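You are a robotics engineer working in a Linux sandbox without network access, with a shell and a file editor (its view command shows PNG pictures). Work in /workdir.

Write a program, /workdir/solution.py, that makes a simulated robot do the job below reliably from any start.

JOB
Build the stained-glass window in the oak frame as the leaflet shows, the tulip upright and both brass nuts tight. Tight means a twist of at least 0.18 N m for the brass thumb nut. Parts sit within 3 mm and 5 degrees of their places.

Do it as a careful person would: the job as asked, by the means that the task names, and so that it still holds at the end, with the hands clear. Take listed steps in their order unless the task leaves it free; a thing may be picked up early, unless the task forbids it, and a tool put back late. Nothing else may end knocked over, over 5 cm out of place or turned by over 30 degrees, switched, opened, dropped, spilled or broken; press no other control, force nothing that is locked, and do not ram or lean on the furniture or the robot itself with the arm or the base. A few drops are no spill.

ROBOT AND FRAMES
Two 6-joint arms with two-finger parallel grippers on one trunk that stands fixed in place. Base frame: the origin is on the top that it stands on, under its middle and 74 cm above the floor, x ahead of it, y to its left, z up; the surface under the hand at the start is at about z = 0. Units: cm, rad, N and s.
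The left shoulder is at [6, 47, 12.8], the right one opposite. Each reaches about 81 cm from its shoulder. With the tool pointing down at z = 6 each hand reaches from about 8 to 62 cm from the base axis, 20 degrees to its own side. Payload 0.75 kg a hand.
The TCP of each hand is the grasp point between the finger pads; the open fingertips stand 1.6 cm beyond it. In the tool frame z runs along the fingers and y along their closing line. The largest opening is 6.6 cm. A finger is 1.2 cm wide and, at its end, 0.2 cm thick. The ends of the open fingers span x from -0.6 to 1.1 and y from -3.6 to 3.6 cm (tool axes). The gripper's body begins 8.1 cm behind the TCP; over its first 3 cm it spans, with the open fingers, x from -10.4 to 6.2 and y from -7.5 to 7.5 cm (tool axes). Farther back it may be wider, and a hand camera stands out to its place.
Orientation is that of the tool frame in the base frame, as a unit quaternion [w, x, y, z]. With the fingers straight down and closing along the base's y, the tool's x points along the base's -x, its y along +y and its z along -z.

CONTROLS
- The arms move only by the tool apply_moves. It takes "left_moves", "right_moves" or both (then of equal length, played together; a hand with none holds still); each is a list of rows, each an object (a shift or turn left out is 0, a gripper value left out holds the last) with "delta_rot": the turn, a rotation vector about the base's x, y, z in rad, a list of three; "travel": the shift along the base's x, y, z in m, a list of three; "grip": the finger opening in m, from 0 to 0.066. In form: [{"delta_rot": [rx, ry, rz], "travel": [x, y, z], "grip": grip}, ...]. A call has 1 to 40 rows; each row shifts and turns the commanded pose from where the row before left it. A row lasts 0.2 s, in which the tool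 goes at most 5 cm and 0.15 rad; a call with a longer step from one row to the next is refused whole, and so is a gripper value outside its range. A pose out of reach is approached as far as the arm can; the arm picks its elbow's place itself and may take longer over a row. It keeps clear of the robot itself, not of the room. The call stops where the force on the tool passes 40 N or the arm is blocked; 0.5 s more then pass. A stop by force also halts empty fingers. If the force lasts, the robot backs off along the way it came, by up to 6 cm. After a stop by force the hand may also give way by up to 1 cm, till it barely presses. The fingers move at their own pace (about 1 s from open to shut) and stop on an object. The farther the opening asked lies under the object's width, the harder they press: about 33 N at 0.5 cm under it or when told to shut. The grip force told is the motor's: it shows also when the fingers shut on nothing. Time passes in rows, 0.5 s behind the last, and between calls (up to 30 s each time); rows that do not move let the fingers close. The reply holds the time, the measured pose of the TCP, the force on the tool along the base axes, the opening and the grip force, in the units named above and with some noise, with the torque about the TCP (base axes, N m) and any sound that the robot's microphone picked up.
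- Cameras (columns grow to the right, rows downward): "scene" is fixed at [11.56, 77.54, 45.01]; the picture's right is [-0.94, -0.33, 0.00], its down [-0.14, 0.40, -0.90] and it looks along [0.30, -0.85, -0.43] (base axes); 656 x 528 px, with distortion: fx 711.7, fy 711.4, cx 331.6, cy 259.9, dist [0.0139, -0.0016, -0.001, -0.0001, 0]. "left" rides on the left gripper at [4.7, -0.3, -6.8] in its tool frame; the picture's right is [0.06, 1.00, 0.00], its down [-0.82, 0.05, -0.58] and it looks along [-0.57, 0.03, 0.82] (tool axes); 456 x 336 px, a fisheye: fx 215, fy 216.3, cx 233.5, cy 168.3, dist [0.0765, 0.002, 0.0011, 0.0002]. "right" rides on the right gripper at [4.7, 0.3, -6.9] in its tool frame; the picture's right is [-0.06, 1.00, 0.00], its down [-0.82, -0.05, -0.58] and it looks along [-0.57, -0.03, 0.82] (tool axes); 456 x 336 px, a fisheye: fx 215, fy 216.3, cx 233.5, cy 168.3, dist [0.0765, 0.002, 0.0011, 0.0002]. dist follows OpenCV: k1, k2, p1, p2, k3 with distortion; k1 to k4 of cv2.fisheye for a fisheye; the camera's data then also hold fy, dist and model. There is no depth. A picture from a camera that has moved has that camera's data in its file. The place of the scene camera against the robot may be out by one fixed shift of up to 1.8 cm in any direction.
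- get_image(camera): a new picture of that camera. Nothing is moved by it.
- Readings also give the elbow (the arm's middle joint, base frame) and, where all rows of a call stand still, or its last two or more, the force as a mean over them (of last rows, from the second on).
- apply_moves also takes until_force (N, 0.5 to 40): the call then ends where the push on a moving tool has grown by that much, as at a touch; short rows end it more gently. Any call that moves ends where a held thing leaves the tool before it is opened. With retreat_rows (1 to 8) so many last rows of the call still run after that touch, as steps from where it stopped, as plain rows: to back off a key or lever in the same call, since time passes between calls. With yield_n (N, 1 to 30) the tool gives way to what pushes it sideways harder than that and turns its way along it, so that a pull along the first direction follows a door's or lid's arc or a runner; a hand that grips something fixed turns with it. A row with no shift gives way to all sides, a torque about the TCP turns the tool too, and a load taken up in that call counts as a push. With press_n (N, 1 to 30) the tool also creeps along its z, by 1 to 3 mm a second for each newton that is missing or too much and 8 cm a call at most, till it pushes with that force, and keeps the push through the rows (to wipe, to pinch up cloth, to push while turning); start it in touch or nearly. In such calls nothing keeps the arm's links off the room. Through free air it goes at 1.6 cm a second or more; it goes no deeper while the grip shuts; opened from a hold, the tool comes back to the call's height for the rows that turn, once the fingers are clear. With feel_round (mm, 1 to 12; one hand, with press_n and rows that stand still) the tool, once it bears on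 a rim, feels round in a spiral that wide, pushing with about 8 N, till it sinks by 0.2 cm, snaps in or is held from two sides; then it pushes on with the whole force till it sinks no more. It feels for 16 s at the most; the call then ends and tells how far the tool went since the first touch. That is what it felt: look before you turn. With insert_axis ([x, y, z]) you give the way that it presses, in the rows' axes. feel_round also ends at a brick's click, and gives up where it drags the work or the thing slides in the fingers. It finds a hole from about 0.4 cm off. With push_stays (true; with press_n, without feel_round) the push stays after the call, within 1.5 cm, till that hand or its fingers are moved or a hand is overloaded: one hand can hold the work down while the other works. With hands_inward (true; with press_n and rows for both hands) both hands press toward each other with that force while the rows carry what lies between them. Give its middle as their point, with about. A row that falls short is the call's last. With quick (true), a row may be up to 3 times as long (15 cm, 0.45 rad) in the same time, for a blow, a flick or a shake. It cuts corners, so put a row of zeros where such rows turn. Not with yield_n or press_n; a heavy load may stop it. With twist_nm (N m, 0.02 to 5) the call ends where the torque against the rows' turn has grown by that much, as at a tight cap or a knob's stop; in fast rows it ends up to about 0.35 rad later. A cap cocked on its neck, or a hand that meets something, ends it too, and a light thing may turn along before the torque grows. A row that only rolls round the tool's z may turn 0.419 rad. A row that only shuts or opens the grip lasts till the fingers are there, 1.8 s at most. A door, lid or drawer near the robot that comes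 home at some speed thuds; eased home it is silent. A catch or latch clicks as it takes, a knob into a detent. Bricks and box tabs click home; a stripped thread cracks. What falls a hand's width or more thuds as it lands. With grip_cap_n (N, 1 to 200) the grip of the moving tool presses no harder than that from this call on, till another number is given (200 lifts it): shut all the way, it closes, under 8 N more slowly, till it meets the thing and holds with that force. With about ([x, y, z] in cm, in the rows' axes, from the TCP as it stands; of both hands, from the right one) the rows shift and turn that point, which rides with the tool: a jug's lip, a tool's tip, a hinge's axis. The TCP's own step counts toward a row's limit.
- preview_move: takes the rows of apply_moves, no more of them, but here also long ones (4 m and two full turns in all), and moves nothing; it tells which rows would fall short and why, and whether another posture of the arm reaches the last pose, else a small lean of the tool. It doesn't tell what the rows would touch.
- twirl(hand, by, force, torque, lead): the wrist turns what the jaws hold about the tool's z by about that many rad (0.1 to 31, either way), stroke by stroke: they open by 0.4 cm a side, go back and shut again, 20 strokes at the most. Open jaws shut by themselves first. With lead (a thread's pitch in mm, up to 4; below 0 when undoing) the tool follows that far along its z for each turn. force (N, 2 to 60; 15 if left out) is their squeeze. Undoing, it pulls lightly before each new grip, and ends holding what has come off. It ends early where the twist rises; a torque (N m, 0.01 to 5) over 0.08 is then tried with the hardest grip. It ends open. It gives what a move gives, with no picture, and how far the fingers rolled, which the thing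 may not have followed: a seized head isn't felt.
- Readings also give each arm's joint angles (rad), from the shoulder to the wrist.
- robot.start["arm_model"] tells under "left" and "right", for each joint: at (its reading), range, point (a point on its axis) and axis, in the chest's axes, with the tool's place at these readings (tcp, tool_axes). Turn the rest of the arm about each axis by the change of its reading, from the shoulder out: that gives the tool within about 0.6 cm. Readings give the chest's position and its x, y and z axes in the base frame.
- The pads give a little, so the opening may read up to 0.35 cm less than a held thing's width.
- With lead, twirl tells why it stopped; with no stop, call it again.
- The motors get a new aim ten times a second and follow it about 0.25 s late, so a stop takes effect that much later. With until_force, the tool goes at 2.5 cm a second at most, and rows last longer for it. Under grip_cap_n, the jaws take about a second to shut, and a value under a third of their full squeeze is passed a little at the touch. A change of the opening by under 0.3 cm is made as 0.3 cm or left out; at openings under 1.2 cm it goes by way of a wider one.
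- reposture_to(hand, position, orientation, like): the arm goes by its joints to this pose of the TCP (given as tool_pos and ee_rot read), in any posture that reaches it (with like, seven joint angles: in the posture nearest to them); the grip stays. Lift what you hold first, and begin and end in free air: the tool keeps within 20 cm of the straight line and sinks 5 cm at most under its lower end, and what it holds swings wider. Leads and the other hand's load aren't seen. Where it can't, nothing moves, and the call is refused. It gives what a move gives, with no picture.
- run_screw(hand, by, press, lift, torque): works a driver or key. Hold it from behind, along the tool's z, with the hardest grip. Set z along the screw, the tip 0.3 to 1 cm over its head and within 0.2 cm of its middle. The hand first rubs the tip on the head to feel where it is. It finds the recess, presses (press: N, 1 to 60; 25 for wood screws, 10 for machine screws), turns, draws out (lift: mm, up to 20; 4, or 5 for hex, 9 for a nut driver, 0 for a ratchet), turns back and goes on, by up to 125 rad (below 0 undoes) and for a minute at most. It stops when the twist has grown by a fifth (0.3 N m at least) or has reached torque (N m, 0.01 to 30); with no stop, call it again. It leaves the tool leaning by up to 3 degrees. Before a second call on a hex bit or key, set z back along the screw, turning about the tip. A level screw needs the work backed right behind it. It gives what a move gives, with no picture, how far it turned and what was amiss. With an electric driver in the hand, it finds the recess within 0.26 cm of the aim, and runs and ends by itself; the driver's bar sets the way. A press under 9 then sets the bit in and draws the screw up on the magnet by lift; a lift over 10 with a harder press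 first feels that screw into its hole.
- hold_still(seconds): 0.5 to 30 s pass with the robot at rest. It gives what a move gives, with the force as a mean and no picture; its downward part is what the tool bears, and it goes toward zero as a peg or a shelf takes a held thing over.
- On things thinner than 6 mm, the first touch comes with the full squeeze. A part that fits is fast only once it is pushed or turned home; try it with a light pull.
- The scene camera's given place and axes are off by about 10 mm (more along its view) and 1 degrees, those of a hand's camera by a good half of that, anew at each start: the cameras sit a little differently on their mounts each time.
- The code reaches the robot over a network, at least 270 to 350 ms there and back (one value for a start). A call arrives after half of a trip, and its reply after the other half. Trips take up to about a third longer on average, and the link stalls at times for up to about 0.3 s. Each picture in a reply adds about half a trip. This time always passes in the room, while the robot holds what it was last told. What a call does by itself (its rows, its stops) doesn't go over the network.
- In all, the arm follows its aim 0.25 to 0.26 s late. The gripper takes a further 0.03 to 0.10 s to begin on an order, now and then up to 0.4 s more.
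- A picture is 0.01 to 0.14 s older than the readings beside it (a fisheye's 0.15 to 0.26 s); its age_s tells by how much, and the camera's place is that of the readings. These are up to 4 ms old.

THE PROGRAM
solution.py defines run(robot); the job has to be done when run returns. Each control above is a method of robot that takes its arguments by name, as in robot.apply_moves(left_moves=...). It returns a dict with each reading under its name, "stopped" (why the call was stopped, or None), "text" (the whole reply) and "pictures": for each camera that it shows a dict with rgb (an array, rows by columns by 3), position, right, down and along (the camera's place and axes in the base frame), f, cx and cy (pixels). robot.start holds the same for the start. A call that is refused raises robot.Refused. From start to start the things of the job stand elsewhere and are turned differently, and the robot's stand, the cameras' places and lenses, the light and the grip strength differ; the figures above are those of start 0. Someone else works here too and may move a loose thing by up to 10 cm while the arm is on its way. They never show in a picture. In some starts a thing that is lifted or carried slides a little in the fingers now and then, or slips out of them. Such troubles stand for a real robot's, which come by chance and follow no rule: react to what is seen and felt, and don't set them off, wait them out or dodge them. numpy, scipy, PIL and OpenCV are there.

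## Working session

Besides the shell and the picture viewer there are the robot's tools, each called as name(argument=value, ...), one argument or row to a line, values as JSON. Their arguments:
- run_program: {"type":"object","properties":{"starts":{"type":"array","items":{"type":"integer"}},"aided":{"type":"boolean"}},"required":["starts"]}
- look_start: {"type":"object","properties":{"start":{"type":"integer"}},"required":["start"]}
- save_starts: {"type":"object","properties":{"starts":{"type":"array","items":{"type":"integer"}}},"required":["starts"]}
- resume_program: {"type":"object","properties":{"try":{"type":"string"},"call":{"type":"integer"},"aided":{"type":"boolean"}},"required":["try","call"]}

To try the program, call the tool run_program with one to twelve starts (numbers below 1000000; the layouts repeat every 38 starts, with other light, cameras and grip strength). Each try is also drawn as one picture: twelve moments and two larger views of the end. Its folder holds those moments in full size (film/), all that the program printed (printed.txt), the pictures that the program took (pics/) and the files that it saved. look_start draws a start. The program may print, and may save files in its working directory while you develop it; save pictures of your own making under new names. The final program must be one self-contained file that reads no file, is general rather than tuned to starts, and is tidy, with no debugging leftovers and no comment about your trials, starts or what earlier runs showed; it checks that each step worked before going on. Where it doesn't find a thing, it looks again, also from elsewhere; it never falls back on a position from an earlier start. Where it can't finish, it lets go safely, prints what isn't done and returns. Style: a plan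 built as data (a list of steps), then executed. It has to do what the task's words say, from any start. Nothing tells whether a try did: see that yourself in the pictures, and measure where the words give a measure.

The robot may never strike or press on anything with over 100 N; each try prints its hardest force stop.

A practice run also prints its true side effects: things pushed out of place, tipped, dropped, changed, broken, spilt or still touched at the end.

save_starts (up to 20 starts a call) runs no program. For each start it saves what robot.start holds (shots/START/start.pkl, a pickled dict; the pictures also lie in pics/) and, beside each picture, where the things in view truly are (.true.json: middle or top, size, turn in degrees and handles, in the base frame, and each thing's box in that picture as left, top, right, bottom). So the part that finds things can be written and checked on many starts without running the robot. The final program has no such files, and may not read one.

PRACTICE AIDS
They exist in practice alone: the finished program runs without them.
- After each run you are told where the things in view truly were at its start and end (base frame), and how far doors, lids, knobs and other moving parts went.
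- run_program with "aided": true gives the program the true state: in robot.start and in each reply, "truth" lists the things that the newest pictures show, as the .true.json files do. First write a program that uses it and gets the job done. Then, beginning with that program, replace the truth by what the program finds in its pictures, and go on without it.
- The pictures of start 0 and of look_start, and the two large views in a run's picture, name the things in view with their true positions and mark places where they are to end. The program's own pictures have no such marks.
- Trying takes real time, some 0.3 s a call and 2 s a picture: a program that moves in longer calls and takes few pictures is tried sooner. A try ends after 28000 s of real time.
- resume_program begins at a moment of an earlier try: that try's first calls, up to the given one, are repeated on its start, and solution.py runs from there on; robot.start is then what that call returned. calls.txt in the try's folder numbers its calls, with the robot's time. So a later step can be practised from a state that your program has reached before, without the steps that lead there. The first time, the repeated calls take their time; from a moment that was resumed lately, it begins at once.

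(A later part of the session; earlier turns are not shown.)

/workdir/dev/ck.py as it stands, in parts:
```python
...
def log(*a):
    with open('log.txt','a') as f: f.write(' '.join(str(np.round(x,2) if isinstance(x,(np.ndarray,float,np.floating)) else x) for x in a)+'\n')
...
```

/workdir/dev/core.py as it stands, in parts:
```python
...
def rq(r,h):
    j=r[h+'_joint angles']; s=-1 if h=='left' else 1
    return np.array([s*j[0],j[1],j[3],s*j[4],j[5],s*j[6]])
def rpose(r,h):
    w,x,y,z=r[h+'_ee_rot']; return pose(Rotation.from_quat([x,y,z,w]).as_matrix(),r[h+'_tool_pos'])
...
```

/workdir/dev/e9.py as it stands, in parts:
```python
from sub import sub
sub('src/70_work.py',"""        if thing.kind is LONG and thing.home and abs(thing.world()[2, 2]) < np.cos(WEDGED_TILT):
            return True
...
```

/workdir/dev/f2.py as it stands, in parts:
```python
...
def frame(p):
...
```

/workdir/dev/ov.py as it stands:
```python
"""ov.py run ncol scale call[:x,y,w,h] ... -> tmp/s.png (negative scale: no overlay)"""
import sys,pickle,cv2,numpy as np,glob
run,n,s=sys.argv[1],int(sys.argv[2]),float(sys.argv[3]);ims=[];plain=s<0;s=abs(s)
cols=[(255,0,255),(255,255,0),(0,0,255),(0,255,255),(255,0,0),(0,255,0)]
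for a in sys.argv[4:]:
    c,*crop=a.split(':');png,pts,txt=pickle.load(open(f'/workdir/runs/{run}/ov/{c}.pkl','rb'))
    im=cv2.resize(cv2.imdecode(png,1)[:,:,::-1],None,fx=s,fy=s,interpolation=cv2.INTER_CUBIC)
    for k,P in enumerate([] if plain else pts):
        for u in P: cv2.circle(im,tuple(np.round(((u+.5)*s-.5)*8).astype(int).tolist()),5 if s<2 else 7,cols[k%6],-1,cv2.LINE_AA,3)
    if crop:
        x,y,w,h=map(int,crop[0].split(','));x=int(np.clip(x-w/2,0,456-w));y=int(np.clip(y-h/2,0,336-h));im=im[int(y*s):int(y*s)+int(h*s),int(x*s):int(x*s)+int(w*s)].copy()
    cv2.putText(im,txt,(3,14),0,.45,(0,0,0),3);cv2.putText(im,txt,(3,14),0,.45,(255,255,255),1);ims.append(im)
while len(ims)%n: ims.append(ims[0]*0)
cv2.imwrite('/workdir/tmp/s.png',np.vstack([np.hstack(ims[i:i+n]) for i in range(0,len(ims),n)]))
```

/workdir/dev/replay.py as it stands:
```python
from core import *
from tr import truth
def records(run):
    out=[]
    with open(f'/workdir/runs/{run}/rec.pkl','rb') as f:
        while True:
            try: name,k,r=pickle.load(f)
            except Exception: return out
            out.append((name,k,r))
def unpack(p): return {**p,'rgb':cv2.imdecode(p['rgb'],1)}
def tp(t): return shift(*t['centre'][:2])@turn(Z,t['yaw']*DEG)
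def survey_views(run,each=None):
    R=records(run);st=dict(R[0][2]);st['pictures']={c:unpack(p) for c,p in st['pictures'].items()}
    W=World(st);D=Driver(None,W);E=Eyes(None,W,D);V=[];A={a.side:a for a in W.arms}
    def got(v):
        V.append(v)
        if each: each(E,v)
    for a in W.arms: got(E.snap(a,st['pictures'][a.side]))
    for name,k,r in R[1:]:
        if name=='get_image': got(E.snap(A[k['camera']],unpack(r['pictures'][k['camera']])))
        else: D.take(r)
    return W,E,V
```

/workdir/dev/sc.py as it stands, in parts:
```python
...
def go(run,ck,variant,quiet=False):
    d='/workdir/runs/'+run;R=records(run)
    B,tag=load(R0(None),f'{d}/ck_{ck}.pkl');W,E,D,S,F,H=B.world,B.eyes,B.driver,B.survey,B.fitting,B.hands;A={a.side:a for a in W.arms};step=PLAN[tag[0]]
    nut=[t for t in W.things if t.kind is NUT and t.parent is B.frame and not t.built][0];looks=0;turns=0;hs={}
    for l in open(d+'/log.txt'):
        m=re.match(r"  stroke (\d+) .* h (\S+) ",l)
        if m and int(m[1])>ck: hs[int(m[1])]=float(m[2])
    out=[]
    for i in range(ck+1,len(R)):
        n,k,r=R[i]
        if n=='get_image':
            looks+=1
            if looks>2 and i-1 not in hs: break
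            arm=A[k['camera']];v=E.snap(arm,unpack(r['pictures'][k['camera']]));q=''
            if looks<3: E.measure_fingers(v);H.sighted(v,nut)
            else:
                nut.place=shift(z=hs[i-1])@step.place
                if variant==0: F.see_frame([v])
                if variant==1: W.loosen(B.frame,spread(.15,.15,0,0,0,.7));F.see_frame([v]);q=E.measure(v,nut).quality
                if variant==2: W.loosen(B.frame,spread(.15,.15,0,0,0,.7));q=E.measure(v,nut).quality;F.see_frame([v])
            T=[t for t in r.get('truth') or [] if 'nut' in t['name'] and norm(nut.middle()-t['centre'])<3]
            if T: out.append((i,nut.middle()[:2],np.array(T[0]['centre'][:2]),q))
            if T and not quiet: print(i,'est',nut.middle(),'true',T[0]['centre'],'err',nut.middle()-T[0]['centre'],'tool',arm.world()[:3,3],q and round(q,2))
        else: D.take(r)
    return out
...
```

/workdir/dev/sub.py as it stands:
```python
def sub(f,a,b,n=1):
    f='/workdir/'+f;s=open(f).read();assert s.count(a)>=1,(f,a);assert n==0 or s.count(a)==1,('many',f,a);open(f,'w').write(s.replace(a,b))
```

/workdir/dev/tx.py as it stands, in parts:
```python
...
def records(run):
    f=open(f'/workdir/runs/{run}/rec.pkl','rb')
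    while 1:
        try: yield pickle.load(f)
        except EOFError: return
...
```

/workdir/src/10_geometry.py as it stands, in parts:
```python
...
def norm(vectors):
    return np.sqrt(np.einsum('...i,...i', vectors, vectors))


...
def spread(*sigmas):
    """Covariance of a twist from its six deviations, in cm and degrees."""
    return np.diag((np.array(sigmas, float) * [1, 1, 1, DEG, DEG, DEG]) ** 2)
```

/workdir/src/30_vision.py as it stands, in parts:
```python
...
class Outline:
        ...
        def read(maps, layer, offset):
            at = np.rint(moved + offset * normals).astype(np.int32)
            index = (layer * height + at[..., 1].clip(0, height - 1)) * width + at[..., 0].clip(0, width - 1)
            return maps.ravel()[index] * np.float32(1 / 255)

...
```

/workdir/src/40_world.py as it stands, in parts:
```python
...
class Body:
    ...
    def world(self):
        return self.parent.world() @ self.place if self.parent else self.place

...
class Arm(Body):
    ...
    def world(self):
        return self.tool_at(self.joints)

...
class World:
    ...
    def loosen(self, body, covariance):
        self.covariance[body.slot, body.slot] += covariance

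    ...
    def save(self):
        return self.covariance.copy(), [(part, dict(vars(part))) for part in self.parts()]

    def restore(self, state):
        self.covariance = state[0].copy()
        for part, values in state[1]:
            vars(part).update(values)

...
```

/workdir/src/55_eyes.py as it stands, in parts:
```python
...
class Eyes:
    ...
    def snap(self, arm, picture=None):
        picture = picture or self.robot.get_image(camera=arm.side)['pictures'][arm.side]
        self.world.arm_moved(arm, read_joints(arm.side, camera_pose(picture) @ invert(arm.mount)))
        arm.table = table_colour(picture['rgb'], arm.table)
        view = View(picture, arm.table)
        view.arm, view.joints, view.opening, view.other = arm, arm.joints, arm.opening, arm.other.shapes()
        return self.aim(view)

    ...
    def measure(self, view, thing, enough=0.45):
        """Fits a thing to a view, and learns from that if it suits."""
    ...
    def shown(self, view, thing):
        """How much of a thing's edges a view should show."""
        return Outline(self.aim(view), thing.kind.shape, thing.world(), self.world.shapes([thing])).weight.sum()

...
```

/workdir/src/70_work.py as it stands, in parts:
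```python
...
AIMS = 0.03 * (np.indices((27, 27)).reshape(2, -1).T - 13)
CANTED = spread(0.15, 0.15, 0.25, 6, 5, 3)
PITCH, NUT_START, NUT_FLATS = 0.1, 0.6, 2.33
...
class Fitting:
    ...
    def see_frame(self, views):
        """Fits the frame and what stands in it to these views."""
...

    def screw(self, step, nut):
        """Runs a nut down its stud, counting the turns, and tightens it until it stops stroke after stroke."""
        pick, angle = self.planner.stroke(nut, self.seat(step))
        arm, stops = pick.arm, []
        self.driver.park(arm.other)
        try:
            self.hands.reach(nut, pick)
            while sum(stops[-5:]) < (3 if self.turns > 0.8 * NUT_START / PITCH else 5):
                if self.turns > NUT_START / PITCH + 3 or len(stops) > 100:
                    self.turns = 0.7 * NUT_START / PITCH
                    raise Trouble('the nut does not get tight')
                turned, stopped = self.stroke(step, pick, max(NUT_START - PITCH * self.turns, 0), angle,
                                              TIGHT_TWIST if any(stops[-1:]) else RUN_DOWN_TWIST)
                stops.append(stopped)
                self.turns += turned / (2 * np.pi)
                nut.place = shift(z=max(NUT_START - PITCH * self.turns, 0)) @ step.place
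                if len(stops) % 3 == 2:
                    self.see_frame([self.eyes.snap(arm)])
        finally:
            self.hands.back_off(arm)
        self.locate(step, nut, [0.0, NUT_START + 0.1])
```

```bash
cd /workdir/dev; cat > t.py <<'E'
from ins import *
run='026_start671';d='/workdir/runs/'+run;R=records(run)
cmd=None
for i in range(932,1150):
    n,k,r=R[i]
    if n!='apply_moves' or 'right_moves' not in k: continue
    T=rpose(r,'right');rows=k['right_moves'];tr=sum((np.array(x.get('travel',[0,0,0])) for x in rows))*100
    if cmd is None: cmd=T[:3,3].copy()
    else: cmd=cmd+tr
    if i<952 or 1036<i<1058 or i>1116: print(i,len(rows),[x['grip'] for x in rows if 'grip' in x],'read',T[:3,3],'cmd',cmd,'d',T[:3,3]-cmd,np.round(rq(r,'right'),3).tolist(),'F',r['right_ft_force'],(r['stopped'] or '')[:20],'OUT' if 'out of reach' in r['text'] else '')
E
python3 t.py
```

```text
933 2 [0.042] read [58.06 -3.57 28.26] cmd [58.06 -3.57 28.26] d [0. 0. 0.] [0.675, 0.801, 0.349, 0.073, 1.161, -0.093] F [5.1, 3.6, 2.0]  
934 32 [] read [56.81 -6.63 26.07] cmd [56.42 -6.7  27.48] d [ 0.39  0.07 -1.41] [0.548, 0.627, 0.752, 0.475, 1.061, -0.651] F [13.0, 7.9, 3.8]  
935 6 [] read [56.76 -6.61 26.03] cmd [56.63 -6.24 25.99] d [ 0.13 -0.37  0.04] [0.548, 0.627, 0.752, 0.475, 1.061, -0.663] F [-6.0, -3.9, -3.3]  
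937 7 [] read [57.37 -4.99 24.6 ] cmd [57.44 -4.51 24.57] d [-0.07 -0.48  0.03] [0.569, 0.698, 0.67, 0.457, 1.061, -0.644] F [-9.4, -6.6, -3.5]  
939 8 [] read [58.46 -2.83 22.79] cmd [58.34 -2.59 22.78] d [ 0.12 -0.24  0.01] [0.592, 0.833, 0.483, 0.429, 1.094, -0.595] F [-11.9, -7.0, -4.5]  
940 6 [] read [58.33 -2.96 22.87] cmd [58.14 -3.09 24.48] d [ 0.19  0.13 -1.61] [0.588, 0.817, 0.515, 0.447, 1.082, -0.604] F [14.5, 9.1, 3.4]  
941 7 [] read [58.32 -3.07 22.66] cmd [58.19 -3.13 24.24] d [ 0.13  0.06 -1.58] [0.585, 0.815, 0.525, 0.452, 1.08, -0.595] F [14.7, 9.6, 3.5]  
942 2 [0.0] read [58.29 -3.06 22.71] cmd [58.19 -3.13 24.24] d [ 0.1   0.07 -1.53] [0.585, 0.813, 0.524, 0.456, 1.082, -0.595] F [0.1, 1.4, -0.5]  
943 13 [] read [58.26 -2.98 23.33] cmd [58.42 -2.84 23.12] d [-0.16 -0.14  0.21] [0.824, 0.778, 0.595, -0.52, 1.025, 0.684] F [-7.5, -9.0, 0.6]  
944 2 [0.042] read [58.25 -2.98 23.33] cmd [58.42 -2.84 23.12] d [-0.17 -0.14  0.21] [0.824, 0.778, 0.595, -0.52, 1.025, 0.686] F [0.0, -0.9, 0.0]  
945 13 [] read [58.36 -3.05 22.75] cmd [58.45 -2.88 22.7 ] d [-0.09 -0.17  0.05] [0.585, 0.826, 0.501, 0.452, 1.098, -0.593] F [-10.8, -6.8, -4.3]  
946 2 [0.0] read [58.3  -2.94 22.59] cmd [58.45 -2.88 22.7 ] d [-0.15 -0.06 -0.11] [0.586, 0.824, 0.51, 0.456, 1.089, -0.6] F [5.8, 2.8, 5.6]  
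947 14 [] read [58.36 -2.93 23.21] cmd [58.34 -2.76 23.34] d [ 0.02 -0.17 -0.13] [0.826, 0.803, 0.552, -0.518, 1.056, 0.672] F [-9.1, -9.5, -4.0]  
948 2 [0.042] read [58.36 -2.93 23.2 ] cmd [58.34 -2.76 23.34] d [ 0.02 -0.17 -0.14] [0.826, 0.803, 0.552, -0.518, 1.056, 0.672] F [-2.3, -2.8, -0.2]  
950 14 [] read [58.34 -3.16 22.57] cmd [58.44 -2.93 22.55] d [-0.1  -0.23  0.02] [0.583, 0.803, 0.552, 0.463, 1.065, -0.611] F [-9.0, -6.6, -2.6]  
951 2 [0.0] read [58.23 -3.07 22.59] cmd [58.44 -2.93 22.55] d [-0.21 -0.14  0.04] [0.585, 0.81, 0.538, 0.461, 1.079, -0.607] F [-12.6, -7.1, -0.3]  
1037 2 [0.0] read [58.54 -3.23 22.27] cmd [58.47 -3.06 22.54] d [ 0.07 -0.17 -0.27] [0.583, 0.817, 0.532, 0.45, 1.075, -0.602] F [0.1, 0.2, 0.7]  
1038 14 [] read [58.66 -3.37 22.91] cmd [58.39 -2.91 23.08] d [ 0.27 -0.46 -0.17] [0.819, 0.799, 0.565, -0.524, 1.049, 0.684] F [-4.7, -5.4, -2.3]  
1039 2 [0.042] read [58.66 -3.37 22.91] cmd [58.39 -2.91 23.08] d [ 0.27 -0.46 -0.17] [0.819, 0.799, 0.567, -0.525, 1.049, 0.686] F [0.3, 1.0, 0.3]  
1041 14 [] read [58.56 -3.27 22.31] cmd [58.69 -3.13 22.35] d [-0.13 -0.14 -0.04] [0.581, 0.803, 0.562, 0.461, 1.052, -0.611] F [-11.9, -7.8, -3.0]  
1042 2 [0.0] read [58.54 -3.24 22.33] cmd [58.69 -3.13 22.35] d [-0.15 -0.11 -0.02] [0.581, 0.805, 0.559, 0.461, 1.054, -0.611] F [1.3, 0.8, 3.5]  
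1043 14 [] read [58.66 -3.48 22.96] cmd [58.38 -2.97 23.24] d [ 0.28 -0.51 -0.28] [0.817, 0.796, 0.569, -0.518, 1.051, 0.681] F [-7.1, -9.8, -5.6]  
1044 2 [0.042] read [58.65 -3.49 22.96] cmd [58.38 -2.97 23.24] d [ 0.27 -0.52 -0.28] [0.817, 0.796, 0.569, -0.518, 1.051, 0.682] F [1.0, 0.5, 0.1]  
1045 13 [] read [58.3  -3.24 22.64] cmd [58.45 -3.06 22.63] d [-0.15 -0.18  0.01] [0.585, 0.803, 0.546, 0.452, 1.073, -0.599] F [-11.5, -7.2, -3.6]  
1046 2 [0.0] read [58.54 -3.44 22.63] cmd [58.45 -3.06 22.63] d [ 0.09 -0.38  0.  ] [0.579, 0.805, 0.545, 0.45, 1.072, -0.602] F [-6.9, -4.7, -0.1]  
1047 14 [] read [58.67 -3.47 23.23] cmd [58.42 -2.93 23.11] d [ 0.25 -0.54  0.12] [0.817, 0.792, 0.569, -0.52, 1.047, 0.675] F [-9.1, -11.5, -0.1]  
1048 2 [0.042] read [58.67 -3.48 23.23] cmd [58.42 -2.93 23.11] d [ 0.25 -0.55  0.12] [0.817, 0.792, 0.569, -0.52, 1.047, 0.675] F [-0.3, -1.6, -0.7]  
1049 13 [] read [58.45 -3.18 22.51] cmd [58.49 -3.02 22.5 ] d [-0.04 -0.16  0.01] [0.581, 0.817, 0.527, 0.459, 1.08, -0.604] F [-12.2, -6.4, -4.5]  
1050 2 [0.0] read [58.65 -3.26 22.5 ] cmd [58.49 -3.02 22.5 ] d [ 0.16 -0.24  0.  ] [0.579, 0.822, 0.515, 0.457, 1.084, -0.606] F [-10.0, -6.7, -0.3]  
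1051 14 [] read [58.8  -3.54 23.15] cmd [58.37 -2.95 23.05] d [ 0.43 -0.59  0.1 ] [0.815, 0.787, 0.585, -0.522, 1.033, 0.682] F [-2.4, -5.6, -0.6]  
1052 2 [0.042] read [58.8  -3.54 23.14] cmd [58.37 -2.95 23.05] d [ 0.43 -0.59  0.09] [0.815, 0.787, 0.585, -0.522, 1.033, 0.682] F [0.7, 1.1, -0.3]  
1054 13 [] read [58.35 -3.18 22.46] cmd [58.44 -3.05 22.44] d [-0.09 -0.13  0.02] [0.583, 0.806, 0.546, 0.456, 1.072, -0.602] F [-6.4, -4.7, -0.9]  
1055 2 [0.0] read [58.62 -3.39 22.47] cmd [58.44 -3.05 22.44] d [ 0.18 -0.34  0.03] [0.579, 0.806, 0.55, 0.456, 1.063, -0.607] F [4.9, 3.0, 4.0]  
1056 14 [] read [58.77 -3.54 23.07] cmd [58.39 -2.98 23.01] d [ 0.38 -0.56  0.06] [0.815, 0.792, 0.574, -0.525, 1.042, 0.686] F [-7.0, -9.8, -4.2]  
1057 2 [0.042] read [58.76 -3.55 23.06] cmd [58.39 -2.98 23.01] d [ 0.37 -0.57  0.05] [0.817, 0.794, 0.571, -0.525, 1.045, 0.688] F [0.0, 0.4, 0.2]  
1117 2 [0.042] read [59.03 -3.92 22.87] cmd [58.38 -2.92 22.83] d [ 0.65 -1.    0.04] [0.808, 0.791, 0.583, -0.518, 1.038, 0.677] F [1.2, 1.0, 0.2]  
1119 13 [] read [58.31 -3.08 22.24] cmd [58.45 -3.02 22.21] d [-0.14 -0.06  0.03] [0.585, 0.806, 0.557, 0.457, 1.061, -0.606] F [-12.0, -7.1, -5.4]  
1120 2 [0.0] read [58.85 -3.54 22.22] cmd [58.45 -3.02 22.21] d [ 0.4  -0.52  0.01] [0.576, 0.815, 0.539, 0.457, 1.07, -0.607] F [7.2, 3.8, 6.1]  
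1121 14 [] read [59.18 -3.96 22.85] cmd [58.43 -3.02 22.79] d [ 0.75 -0.94  0.06] [0.806, 0.796, 0.574, -0.522, 1.04, 0.682] F [-2.7, -7.0, -4.1]  
1122 2 [0.042] read [59.18 -3.96 22.84] cmd [58.43 -3.02 22.79] d [ 0.75 -0.94  0.05] [0.806, 0.796, 0.574, -0.522, 1.04, 0.684] F [0.4, 0.3, 0.5]  
1123 13 [] read [58.4  -3.34 22.12] cmd [58.5  -3.12 22.17] d [-0.1  -0.22 -0.05] [0.581, 0.803, 0.564, 0.457, 1.063, -0.607] F [-9.2, -6.1, -3.5]  
1124 2 [0.0] read [58.77 -3.71 22.13] cmd [58.5  -3.12 22.17] d [ 0.27 -0.59 -0.04] [0.574, 0.803, 0.565, 0.457, 1.059, -0.613] F [1.6, 1.2, 3.2]  
1125 14 [] read [59.1  -3.93 22.72] cmd [58.41 -2.93 22.83] d [ 0.69 -1.   -0.11] [0.808, 0.796, 0.579, -0.524, 1.04, 0.686] F [-3.3, -7.1, -4.2]  
1126 2 [0.042] read [59.09 -3.93 22.71] cmd [58.41 -2.93 22.83] d [ 0.68 -1.   -0.12] [0.808, 0.796, 0.579, -0.524, 1.04, 0.686] F [1.4, 1.2, 0.2]  
1127 13 [] read [58.34 -3.23 22.28] cmd [58.48 -3.03 22.21] d [-0.14 -0.2   0.07] [0.585, 0.796, 0.571, 0.454, 1.054, -0.606] F [-11.5, -7.0, -5.0]  
1128 2 [0.0] read [58.83 -3.72 22.29] cmd [58.48 -3.03 22.21] d [ 0.35 -0.69  0.08] [0.572, 0.801, 0.565, 0.459, 1.056, -0.62] F [4.6, 0.6, 5.0]  
1129 14 [] read [59.1  -3.99 22.92] cmd [58.42 -2.9  22.77] d [ 0.68 -1.09  0.15] [0.808, 0.78, 0.606, -0.536, 1.021, 0.698] F [-5.9, -7.2, -1.8]  
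1130 2 [0.042] read [59.09 -4.   22.92] cmd [58.42 -2.9  22.77] d [ 0.67 -1.1   0.15] [0.808, 0.78, 0.606, -0.536, 1.021, 0.7] F [0.9, 1.2, 0.3]  
1132 13 [] read [58.36 -3.04 22.26] cmd [58.49 -3.   22.15] d [-0.13 -0.04  0.11] [0.585, 0.805, 0.559, 0.464, 1.058, -0.616] F [-12.7, -7.2, -3.3]  
1133 2 [0.0] read [58.92 -3.58 22.24] cmd [58.49 -3.   22.15] d [ 0.43 -0.58  0.09] [0.572, 0.813, 0.545, 0.464, 1.063, -0.618] F [2.3, 0.1, 0.9]  
1134 14 [] read [59.41 -4.34 22.84] cmd [58.43 -3.02 22.71] d [ 0.98 -1.32  0.13] [0.799, 0.778, 0.611, -0.531, 1.016, 0.691] F [-2.4, -8.3, -3.6]  
1135 2 [0.042] read [59.4  -4.34 22.84] cmd [58.43 -3.02 22.71] d [ 0.97 -1.32  0.13] [0.799, 0.778, 0.613, -0.531, 1.016, 0.691] F [1.1, -0.1, 0.4]  
1136 12 [] read [58.41 -3.28 22.06] cmd [58.5  -3.12 22.09] d [-0.09 -0.16 -0.03] [0.583, 0.791, 0.59, 0.461, 1.042, -0.614] F [-11.2, -6.2, -2.6]  
1137 2 [0.0] read [59.05 -3.9  22.1 ] cmd [58.5  -3.12 22.09] d [ 0.55 -0.78  0.01] [0.569, 0.803, 0.565, 0.457, 1.054, -0.613] F [-9.3, -7.6, 0.5]  
1138 13 [] read [59.59 -4.51 22.73] cmd [58.38 -2.97 22.9 ] d [ 1.21 -1.54 -0.17] [0.796, 0.784, 0.606, -0.527, 1.019, 0.667] F [-0.6, -7.5, -1.3]  
1139 2 [0.042] read [59.59 -4.51 22.72] cmd [58.38 -2.97 22.9 ] d [ 1.21 -1.54 -0.18] [0.796, 0.784, 0.606, -0.529, 1.019, 0.667] F [1.1, 1.9, 1.2]  
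1140 13 [] read [58.39 -3.34 22.32] cmd [58.45 -3.07 22.28] d [-0.06 -0.27  0.04] [0.579, 0.794, 0.578, 0.466, 1.052, -0.618] F [-11.5, -7.9, -4.1]  
1141 2 [0.0] read [59.14 -4.15 22.34] cmd [58.45 -3.07 22.28] d [ 0.69 -1.08  0.06] [0.565, 0.799, 0.567, 0.461, 1.054, -0.621] F [0.7, -2.0, 1.3]  
1142 14 [] read [60.29 -5.29 23.35] cmd [58.37 -2.88 22.8 ] d [ 1.92 -2.41  0.55] [0.782, 0.791, 0.576, -0.532, 1.033, 0.674] F [3.6, -3.6, 1.4]  
1143 2 [0.042] read [60.28 -5.29 23.36] cmd [58.37 -2.88 22.8 ] d [ 1.91 -2.41  0.56] [0.784, 0.791, 0.576, -0.534, 1.035, 0.675] F [-1.1, -1.2, -1.1]  
1145 12 [] read [58.51 -3.22 22.23] cmd [58.44 -2.98 22.18] d [ 0.07 -0.24  0.05] [0.583, 0.81, 0.546, 0.45, 1.068, -0.599] F [-11.9, -7.5, -3.8]  
1146 2 [0.0] read [59.59 -4.36 22.71] cmd [58.44 -2.98 22.18] d [ 1.15 -1.38  0.53] [0.56, 0.812, 0.534, 0.456, 1.065, -0.618] F [-1.1, -2.3, 0.8]  
1147 2 [0.042] read [58.53 -3.15 22.59] cmd [58.44 -2.98 22.18] d [ 0.09 -0.17  0.41] [0.583, 0.812, 0.536, 0.457, 1.068, -0.606] F [0.7, -0.3, 1.4]  
1148 9 [] read [57.71 -5.03 27.12] cmd [57.27 -5.24 28.99] d [ 0.44  0.21 -1.87] [0.56, 0.771, 0.456, 0.454, 1.187, -0.572] F [1.1, 1.7, -2.8]  
1149 7 [] read [56.78 -6.64 25.29] cmd [56.45 -6.75 26.78] d [ 0.33  0.11 -1.49] [0.546, 0.623, 0.78, 0.492, 1.044, -0.665] F [13.6, 8.0, 3.3]  
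```

```bash
cd /workdir; d=runs/026_start671; grep -vE "^   try|  see |^    at|  aim|held-err|  hold|TRUTH.*(pane|strip)" $d/log.txt | cut -c1-150 | sed -n '/pic 1066 r/,$p' | head -42; cat $d/printed.txt | tail -20; cd dev; python3 ov.py 026_start671 3 1 949 1001 1053 1105 1131 1144
```

```text
  pic 1066 r  oa0.00 lo0.00 lo0.00 to0.44
  stroke 1070 right lean 50 h 0.19 turned 50.29 False asked 50.0 [2.37, 32.9, 2.3, ''] [(20.9, 123.0), (20.7, -109.0)]
  stroke 1074 right lean 50 h 0.18 turned 50.42 False asked 50.0 [2.37, 33.5, 2.34, ''] [(20.9, 123.0), (20.7, -109.0)]
  stroke 1078 right lean 50 h 0.17 turned 50.41 False asked 50.0 [2.37, 33.2, 2.3, ''] [(20.9, 123.0), (20.7, -109.0)]
  pic 1079 r  oa0.00 lo0.00 lo0.00 to0.39
  stroke 1083 right lean 50 h 0.15 turned 50.86 False asked 50.0 [2.3, 32.8, 2.3, ''] [(20.9, -14.0), (20.7, -110.0)]
  stroke 1087 right lean 51 h 0.14 turned 50.77 False asked 50.0 [2.37, 33.1, 2.3, ''] [(20.9, -14.0), (20.7, -110.0)]
  stroke 1091 right lean 51 h 0.12 turned 50.63 False asked 50.0 [2.34, 33.2, 2.3, ''] [(20.9, -14.0), (20.7, -110.0)]
    TRUTH 1092 oak frame [48.7 -6.4 11. ] -167.0 0
  pic 1092 r  oa0.00 lo0.00 lo0.00 to0.04
  stroke 1096 right lean 50 h 0.11 turned 50.89 False asked 50.0 [2.37, 32.5, 2.34, ''] [(20.9, -150.0), (20.7, -110.0)]
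  stroke 1100 right lean 50 h 0.1 turned 50.49 False asked 50.0 [2.4, 32.8, 2.34, ''] [(20.9, -150.0), (20.7, -110.0)]
  stroke 1104 right lean 50 h 0.08 turned 50.95 False asked 50.0 [2.34, 33.1, 2.3, ''] [(20.9, -150.0), (20.7, -110.0)]
    TRUTH 1105 top rail [48.8 -6.4 19.8] -167.0 0
  pic 1105 r  oa0.00 lo0.00 lo0.00 to0.04
  stroke 1109 right lean 50 h 0.07 turned 51.04 False asked 50.0 [2.3, 33.4, 2.3, ''] [(20.8, 44.0), (20.7, -110.0)]
  stroke 1113 right lean 50 h 0.05 turned 51.12 False asked 50.0 [2.34, 32.7, 2.3, ''] [(20.8, 44.0), (20.7, -110.0)]
  stroke 1117 right lean 50 h 0.04 turned 50.71 False asked 50.0 [2.37, 33.1, 2.3, ''] [(20.8, 44.0), (20.7, -110.0)]
  pic 1118 r  oa0.00 lo0.00 lo0.00 to0.03
  stroke 1122 right lean 50 h 0.03 turned 50.91 False asked 50.0 [2.3, 33.1, 2.3, ''] [(20.8, -105.0), (20.7, -110.0)]
  stroke 1126 right lean 50 h 0.01 turned 50.97 False asked 50.0 [2.34, 33.2, 2.3, ''] [(20.8, -105.0), (20.7, -110.0)]
  stroke 1130 right lean 51 h 0 turned 51.05 False asked 50.0 [2.3, 32.9, 2.3, ''] [(20.8, -105.0), (20.7, -110.0)]
  pic 1131 r  oa0.00 lo0.00 lo0.00 to0.03
  stroke 1135 right lean 51 h 0 turned 51.08 False asked 50.0 [2.27, 32.7, 2.24, ''] [(20.7, 81.0), (20.7, -111.0)]
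  stroke 1139 right lean 50 h 0 turned 50.42 False asked 50.0 [2.27, 33.3, 2.18, ''] [(20.7, 81.0), (20.7, -111.0)]
  stroke 1143 right lean 51 h 0 turned 51.93 False asked 50.0 [2.21, 33.3, 0.9, ''] [(20.7, 81.0), (20.7, -111.0)]
    TRUTH 1144 oak frame [48.9 -7.4 11. ] -172.0 0
    TRUTH 1144 top rail [49.  -7.3 19.7] -171.0 0
  pic 1144 r  oa0.00 oa0.00 lo0.00 lo0.00 to0.04
TROUBLE 1148 the fingers missed the nut
CK 1148 (13, 'trouble') t=3104 cpu=156
CK 1148 (13, 'screw') t=3104 cpu=156
  reach 1148 brass nut [58.7  -3.17 22.18] right w 2.56 open 4.2 cost 0.0 askew [0. 0. 0.] misses 0
  pic 1151 r  oa0.26 oa0.32 br0.11
TROUBLE 1152 the brass nut is not seen where it was
CK 1152 (13, 'trouble') t=3112 cpu=157
CK 1152 (13, 'screw') t=3112 cpu=157
  reach 1152 brass nut [58.7  -3.17 22.18] right w 2.56 open 4.2 cost 0.0 askew [0. 0. 0.] misses 0
  pic 1155 r  oa0.24 oa0.33 br0.13
TROUBLE 1156 the brass nut is not seen where it was
CK 1156 (13, 'trouble') t=3121 cpu=157
CK 1156 (13, 'screw') t=3121 cpu=157
done 13 t=3219 cpu=166 ['7@457:the short strip rests on another side', '12@817:the brass nut is not seen where it was', '13@1148:the fingers missed the nut', '13@1152:the brass nut is not seen where it was', '13@1156:the brass nut is not seen where it was', '13@1160:the brass nut is not seen where it was', '13@1164:the brass nut is not seen where it was', '13@1168:the brass nut is not seen where it was', '13@1172:the brass nut is not seen where it was', '13@1176:the brass nut is not seen where it was', '13@1180:the brass nut is not seen where it was', '13@1184:the brass nut is not seen where it was']
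```

View /workdir/tmp/s.png

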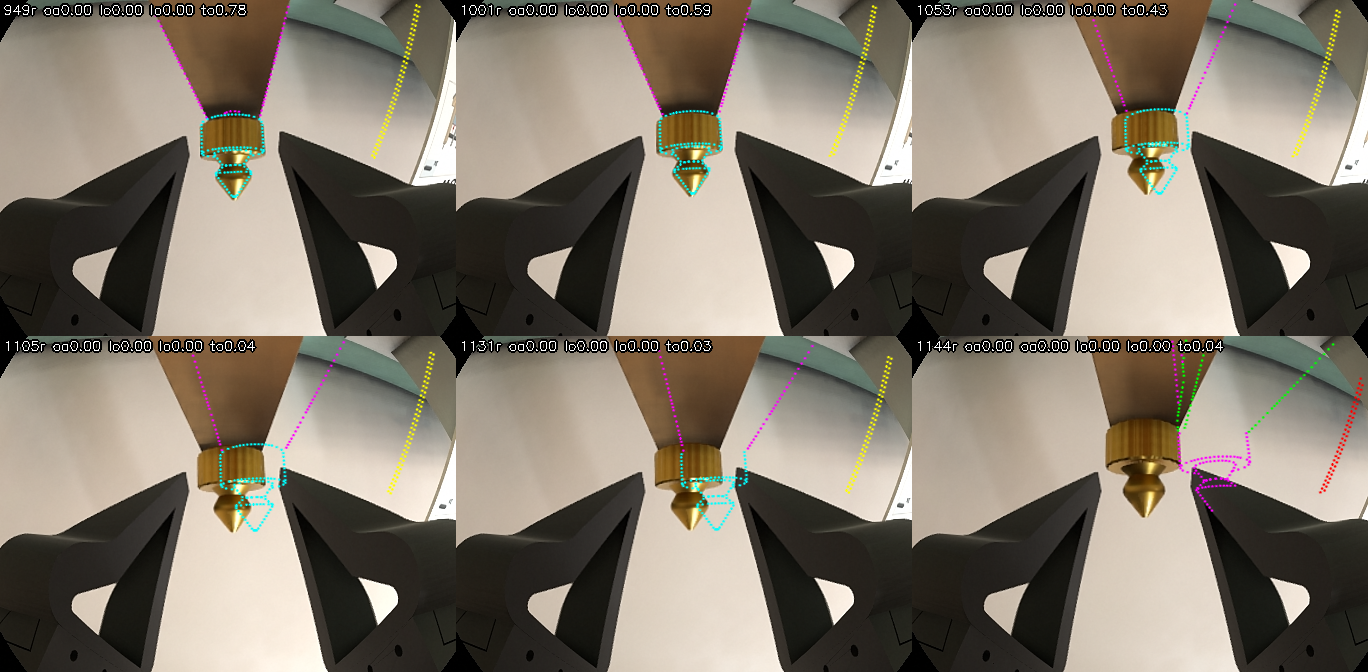

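```bash
cd /workdir; cat > dev/e11.py <<'E'
from sub import sub
sub('src/70_work.py',"""                if len(stops) % 3 == 2:
                    self.see_frame([self.eyes.snap(arm)])
        finally:
""","""                if len(stops) % 3 == 2:
                    self.follow_nut(nut, self.eyes.snap(arm))
        except Trouble:
            self.frame.missing = True
            raise
        finally:
""")
sub('src/70_work.py',"""    def screw(self, step, nut):
""","""    def follow_nut(self, nut, view):
        \"\"\"The strokes may make the frame creep over the table; the nut between the fingers shows where it has got to.\"\"\"
        self.world.loosen(self.frame, CREPT)
        self.eyes.measure(view, nut, 0.38)
        self.see_frame([view])

    def screw(self, step, nut):
""")
sub('src/70_work.py',"CANTED = spread(0.15, 0.15, 0.25, 6, 5, 3)","CANTED, CREPT = spread(0.15, 0.15, 0.25, 6, 5, 3), spread(0.15, 0.15, 0, 0, 0, 0.7)")
sub('dev/sc.py',"W.loosen(B.frame,spread(.15,.15,0,0,0,.7));q=E.measure(v,nut).quality;F.see_frame([v])","st=W.save();W.loosen(B.frame,CREPT);q=E.measure(v,nut).quality;W.restore(st);F.follow_nut(nut,v)")
E
PYTHONPATH=dev python3 dev/e11.py; cd dev; cat > t.py <<'E'
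from sc import *
from multiprocessing import Pool
def job(d):
    run=os.path.basename(d);s=[]
    for m in re.finditer(r"CK (\d+) \((\d+), 'screw'\)",open(d+'/log.txt').read()):
        try: a,b=go(run,int(m[1]),0,True),go(run,int(m[1]),2,True)
        except Exception as e: s.append(f'{run} {m[1]} {e!r}');continue
        if len(a)<4: continue
        f=lambda o:np.array([norm((x[1]-x[2])-(o[1][1]-o[1][2])) for x in o[2:]])
        s.append('%s %s n %d moved %.1f old max %.2f mean %.2f new max %.2f mean %.2f q %.2f..%.2f'%(run,m[1],len(a),norm(a[-1][2]-a[0][2]),f(a).max(),f(a).mean(),f(b).max(),f(b).mean(),min(x[3] for x in b[2:]),max(x[3] for x in b[2:])))
    return '\n'.join(s)
for s in Pool(2).imap(job,sorted(glob.glob('/workdir/runs/02[56]_*'))):
    if s: print(s,flush=True)
E
time python3 t.py
```

```text
025_start609 549 n 7 moved 0.0 old max 0.05 mean 0.04 new max 0.16 mean 0.13 q 0.67..0.82
025_start609 664 n 7 moved 0.0 old max 0.08 mean 0.06 new max 0.19 mean 0.13 q 0.53..0.63
025_start616 642 n 7 moved 0.0 old max 0.04 mean 0.04 new max 0.16 mean 0.12 q 0.59..0.78
025_start616 749 n 7 moved 0.1 old max 0.03 mean 0.02 new max 0.08 mean 0.05 q 0.52..0.58
025_start618 619 n 7 moved 0.0 old max 0.08 mean 0.06 new max 0.23 mean 0.16 q 0.64..0.81
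025_start618 728 n 7 moved 0.0 old max 0.03 mean 0.02 new max 0.08 mean 0.07 q 0.63..0.71
025_start625 683 n 7 moved 0.2 old max 0.33 mean 0.24 new max 0.31 mean 0.21 q 0.64..0.81
025_start625 871 n 7 moved 0.0 old max 0.04 mean 0.03 new max 0.12 mean 0.09 q 0.60..0.74
025_start626 820 n 8 moved 0.0 old max 0.04 mean 0.03 new max 0.14 mean 0.06 q 0.57..0.72
025_start626 939 n 7 moved 0.0 old max 0.04 mean 0.04 new max 0.12 mean 0.09 q 0.61..0.79
025_start628 587 n 7 moved 0.0 old max 0.07 mean 0.05 new max 0.21 mean 0.15 q 0.61..0.72
025_start628 706 n 7 moved 0.0 old max 0.06 mean 0.04 new max 0.11 mean 0.09 q 0.64..0.71
025_start631 702 n 7 moved 0.0 old max 0.03 mean 0.02 new max 0.12 mean 0.08 q 0.61..0.76
025_start631 813 n 7 moved 0.0 old max 0.09 mean 0.07 new max 0.19 mean 0.13 q 0.55..0.64
025_start632 589 n 8 moved 0.0 old max 0.06 mean 0.04 new max 0.20 mean 0.16 q 0.43..0.54
025_start632 734 n 7 moved 0.1 old max 0.06 mean 0.05 new max 0.14 mean 0.05 q 0.59..0.63
025_start633 760 n 8 moved 0.1 old max 0.12 mean 0.08 new max 0.14 mean 0.09 q 0.60..0.65
025_start633 877 n 16 moved 0.6 old max 1.23 mean 0.59 new max 0.20 mean 0.11 q 0.44..0.54
025_start645 710 n 7 moved 0.0 old max 0.05 mean 0.04 new max 0.15 mean 0.06 q 0.52..0.66
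025_start645 828 n 8 moved 0.0 old max 0.03 mean 0.02 new max 0.13 mean 0.10 q 0.67..0.80
026_start661 633 n 7 moved 0.0 old max 0.06 mean 0.04 new max 0.24 mean 0.20 q 0.59..0.72
026_start661 746 n 8 moved 0.1 old max 0.16 mean 0.14 new max 0.19 mean 0.15 q 0.50..0.71
026_start667 926 n 16 moved 0.3 old max 0.11 mean 0.06 new max 0.23 mean 0.14 q 0.36..0.51
026_start667 1177 n 7 moved 0.0 old max 0.07 mean 0.06 new max 0.12 mean 0.10 q 0.62..0.72
026_start671 817 n 8 moved 0.0 old max 0.10 mean 0.07 new max 0.25 mean 0.19 q 0.61..0.79
026_start671 931 n 18 moved 2.7 old max 2.45 mean 0.50 new max 1.39 mean 0.22 q 0.19..0.55
026_start672 745 n 7 moved 0.0 old max 0.07 mean 0.05 new max 0.15 mean 0.12 q 0.58..0.78
026_start672 850 n 7 moved 0.1 old max 0.08 mean 0.07 new max 0.21 mean 0.17 q 0.63..0.76
026_start676 524 n 7 moved 0.0 old max 0.07 mean 0.06 new max 0.16 mean 0.13 q 0.61..0.69
026_start676 660 n 7 moved 0.1 old max 0.09 mean 0.03 new max 0.18 mean 0.06 q 0.68..0.71
026_start680 638 n 7 moved 0.0 old max 0.09 mean 0.07 new max 0.15 mean 0.12 q 0.63..0.72
026_start680 806 n 7 moved 0.0 old max 0.08 mean 0.07 new max 0.16 mean 0.10 q 0.46..0.64
026_start681 599 n 7 moved 0.0 old max 0.04 mean 0.03 new max 0.09 mean 0.07 q 0.58..0.68
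026_start681 702 n 9 moved 0.1 old max 0.28 mean 0.06 new max 0.19 mean 0.15 q 0.47..0.64
026_start682 657 n 7 moved 0.0 old max 0.01 mean 0.01 new max 0.07 mean 0.06 q 0.67..0.74
026_start682 767 n 12 moved 0.0 old max 0.09 mean 0.09 new max 0.08 mean 0.06 q 0.66..0.73
real	1m21.081s
user	2m23.853s
sys	0m5.877s
```

```bash
cd /workdir; cat > dev/e12.py <<'E'
from sub import sub
sub('src/70_work.py',"""        \"\"\"The strokes may make the frame creep over the table; the nut between the fingers shows where it has got to.\"\"\"
        self.world.loosen(self.frame, CREPT)
        self.eyes.measure(view, nut, 0.38)
""","""        \"\"\"The strokes may make the frame creep over the table; where the rail hides it, the nut shows how far.\"\"\"
        if self.eyes.shown(view, self.frame) < 40:
            self.world.loosen(self.frame, CREPT)
            self.eyes.measure(view, nut, 0.38)
""")
sub('dev/sc.py',"q=E.measure(v,nut).quality;W.restore(st)","q=E.shown(v,B.frame);W.restore(st)")
E
PYTHONPATH=dev python3 dev/e12.py; cd dev; python3 t.py | awk '{print $1,$2,$4,$6,"old",$9,$11,"new",$14,$16,$18}'
```

```text
025_start609 549 7 0.0 old 0.05 0.04 new 0.16 0.12 37.00..120.45
025_start609 664 7 0.0 old 0.08 0.07 new 0.08 0.07 51.40..141.75
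025_start616 642 7 0.0 old 0.04 0.04 new 0.16 0.12 32.00..144.05
025_start616 749 7 0.1 old 0.03 0.02 new 0.04 0.02 50.85..112.45
025_start618 619 7 0.0 old 0.09 0.06 new 0.09 0.06 69.00..112.90
025_start618 728 7 0.0 old 0.03 0.02 new 0.03 0.02 103.55..134.85
025_start625 683 7 0.2 old 0.34 0.25 new 0.31 0.22 37.00..113.85
025_start625 871 7 0.0 old 0.04 0.03 new 0.04 0.03 188.15..204.50
025_start626 820 8 0.0 old 0.04 0.03 new 0.04 0.03 61.05..164.25
025_start626 939 7 0.0 old 0.05 0.04 new 0.05 0.04 50.10..147.60
025_start628 587 7 0.0 old 0.08 0.06 new 0.08 0.05 136.05..197.40
025_start628 706 7 0.0 old 0.06 0.04 new 0.06 0.04 203.50..206.85
025_start631 702 7 0.0 old 0.03 0.02 new 0.10 0.08 32.00..118.00
025_start631 813 7 0.0 old 0.09 0.06 new 0.09 0.05 34.00..119.75
025_start632 589 8 0.0 old 0.05 0.04 new 0.21 0.16 0.00..99.20
025_start632 734 7 0.1 old 0.07 0.05 new 0.06 0.05 137.25..143.90
025_start633 760 8 0.1 old 0.12 0.08 new 0.12 0.08 65.80..167.65
025_start633 877 16 0.6 old 1.23 0.58 new 0.20 0.11 0.00..0.00
025_start645 710 7 0.0 old 0.05 0.04 new 0.05 0.04 75.00..138.90
025_start645 828 8 0.0 old 0.03 0.02 new 0.02 0.01 63.00..100.30
026_start661 633 7 0.0 old 0.06 0.04 new 0.05 0.03 51.15..188.30
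026_start661 746 8 0.1 old 0.16 0.14 new 0.16 0.13 36.90..117.30
026_start667 926 16 0.3 old 0.11 0.06 new 0.19 0.13 0.00..20.15
026_start667 1177 7 0.0 old 0.07 0.06 new 0.07 0.06 44.50..118.10
026_start671 817 8 0.0 old 0.10 0.07 new 0.09 0.07 212.95..224.30
026_start671 931 18 2.7 old 2.45 0.50 new 1.41 0.22 0.00..4.00
026_start672 745 7 0.0 old 0.07 0.05 new 0.15 0.10 21.00..131.95
026_start672 850 7 0.1 old 0.08 0.06 new 0.08 0.06 118.90..130.15
026_start676 524 7 0.0 old 0.07 0.06 new 0.07 0.06 53.85..134.45
026_start676 660 7 0.1 old 0.08 0.04 new 0.09 0.03 50.30..134.90
026_start680 638 7 0.0 old 0.09 0.07 new 0.09 0.08 119.45..178.40
026_start680 806 7 0.0 old 0.08 0.07 new 0.07 0.05 32.00..147.05
026_start681 599 7 0.0 old 0.04 0.03 new 0.04 0.03 142.05..151.85
026_start681 702 9 0.1 old 0.27 0.06 new 0.19 0.15 0.00..22.50
026_start682 657 7 0.0 old 0.01 0.01 new 0.01 0.01 44.65..208.65
026_start682 767 12 0.0 old 0.09 0.09 new 0.09 0.08 149.00..156.00
```

```bash
cd /workdir; cat dev/sl.py; grep -h -B3 "SLIDE" runs/02[56]_*/log.txt | grep -E "SLIDE|held-err" | head -70
```

```text
import re,glob,sys,numpy as np
for f in sorted(sum((glob.glob(f'/workdir/runs/{g}_*/log.txt') for g in sys.argv[1:]),[])):
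    L=open(f).read().split('\n');step=-1;prev=None;side=None;pics={};errs=[]
    for l in L:
        m=re.match(r'STEP (\d+)',l)
        if m: step=int(m[1])
        if step>1: break
        m=re.match(r'  reach \d+ .*\] (left|right)',l)
        if m: nxt=m[1][0]
        if l.startswith('  shut'): side=nxt;errs.append(None)
        m=re.match(r'  pic (\d+) (.) (.*)',l)
        if m: pics[int(m[1])]=(m[2],m[3])
        m=re.match(r'    held-err (\d+) \[(.*)\]',l)
        if m: errs.append((int(m[1]),np.array(m[2].split(),float),side))
    for a,b in zip(errs,errs[1:]):
        if a and b and np.linalg.norm(a[1]-b[1])>0.7 and a[0] in pics:
            print(f.split('/')[-2],a[0],'own' if pics[a[0]][0]==a[2] else 'OTHER','%.1f -> %.1f'%(a[1][2],b[1][2]),'next at',b[0],'|',pics[a[0]][1])
    held-err 89 [-0.22 -0.45  0.59] tilt 16 16
   SLIDE 1.0
    held-err 53 [0.48 0.39 0.02] tilt 0 0
   SLIDE -0.5
    held-err 125 [ 0.22 -0.12 -0.27] tilt 179 0
   SLIDE 0.5
    held-err 129 [ 0.15 -0.2  -0.37] tilt 180 0
   SLIDE 0.25
    held-err 41 [-0.29  0.02  0.44] tilt 0 0
   SLIDE -0.25
    held-err 60 [-0.18  0.04  0.07] tilt 1 1
   SLIDE -2.5
    held-err 62 [-0.07  0.03 -2.44] tilt 1 2
   SLIDE 0.5
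    held-err 67 [ 0.05 -0.04 -2.5 ] tilt 2 1
   SLIDE 2.25
    held-err 98 [-0.    0.06 -0.09] tilt 0 0
   SLIDE -1.25
    held-err 104 [ 0.06 -0.02 -1.23] tilt 0 0
   SLIDE 1.0
    held-err 199 [ 0.1   0.02 -0.16] tilt 0 0
   SLIDE -0.5
    held-err 202 [ 0.    0.07 -0.06] tilt 1 0
   SLIDE -0.5
    held-err 154 [-0.09  0.33  0.  ] tilt 81 81
   SLIDE 2.0
    held-err 106 [-0.58 -0.22 -0.16] tilt 0 1
   SLIDE 0.5
    held-err 109 [-0.25 -0.34 -0.17] tilt 1 0
   SLIDE 2.5
    held-err 112 [-0.3  -0.16 -0.1 ] tilt 0 0
   SLIDE 1.75
    held-err 76 [-0.23  0.9  -0.57] tilt 13 9
   SLIDE 0.5
    held-err 103 [-0.06  0.63 -0.08] tilt 4 0
   SLIDE -1.25
    held-err 106 [ 0.04  0.44 -0.1 ] tilt 1 0
   SLIDE -1.75
    held-err 107 [ 0.05  0.46 -1.99] tilt 1 0
   SLIDE 1.0
    held-err 126 [-0.    0.45 -1.04] tilt 1 0
   SLIDE -1.25
    held-err 127 [ 0.01  0.45 -2.37] tilt 1 0
   SLIDE 2.25
    held-err 129 [ 0.02  0.53 -0.01] tilt 0 0
   SLIDE -2.5
    held-err 134 [ 0.04  0.58 -2.62] tilt 0 0
   SLIDE -1.0
    held-err 140 [ 0.04  0.52 -3.69] tilt 0 0
   SLIDE -0.75
   SLIDE 4.75
    held-err 146 [-0.04  0.55  0.04] tilt 1 0
   SLIDE -3.0
    held-err 147 [ 0.05  0.51 -3.2 ] tilt 1 1
   SLIDE 3.5
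    held-err 149 [0.04 0.51 0.38] tilt 0 0
   SLIDE -2.75
    held-err 150 [ 0.05  0.39 -2.39] tilt 0 1
   SLIDE 2.5
    held-err 190 [-0.05  0.71 -0.05] tilt 3 0
   SLIDE 0.25
    held-err 193 [ 0.01  0.54 -0.05] tilt 0 0
   SLIDE 0.25
    held-err 260 [-0.02  0.49 -0.16] tilt 2 0
   SLIDE 0.25
    held-err 263 [-0.07  0.48 -0.02] tilt 0 0
   SLIDE 0.5
    held-err 342 [ 0.2  -0.06  0.06] tilt 179 1
   SLIDE -0.25
    held-err 345 [0.07 0.08 0.13] tilt 179 0
```

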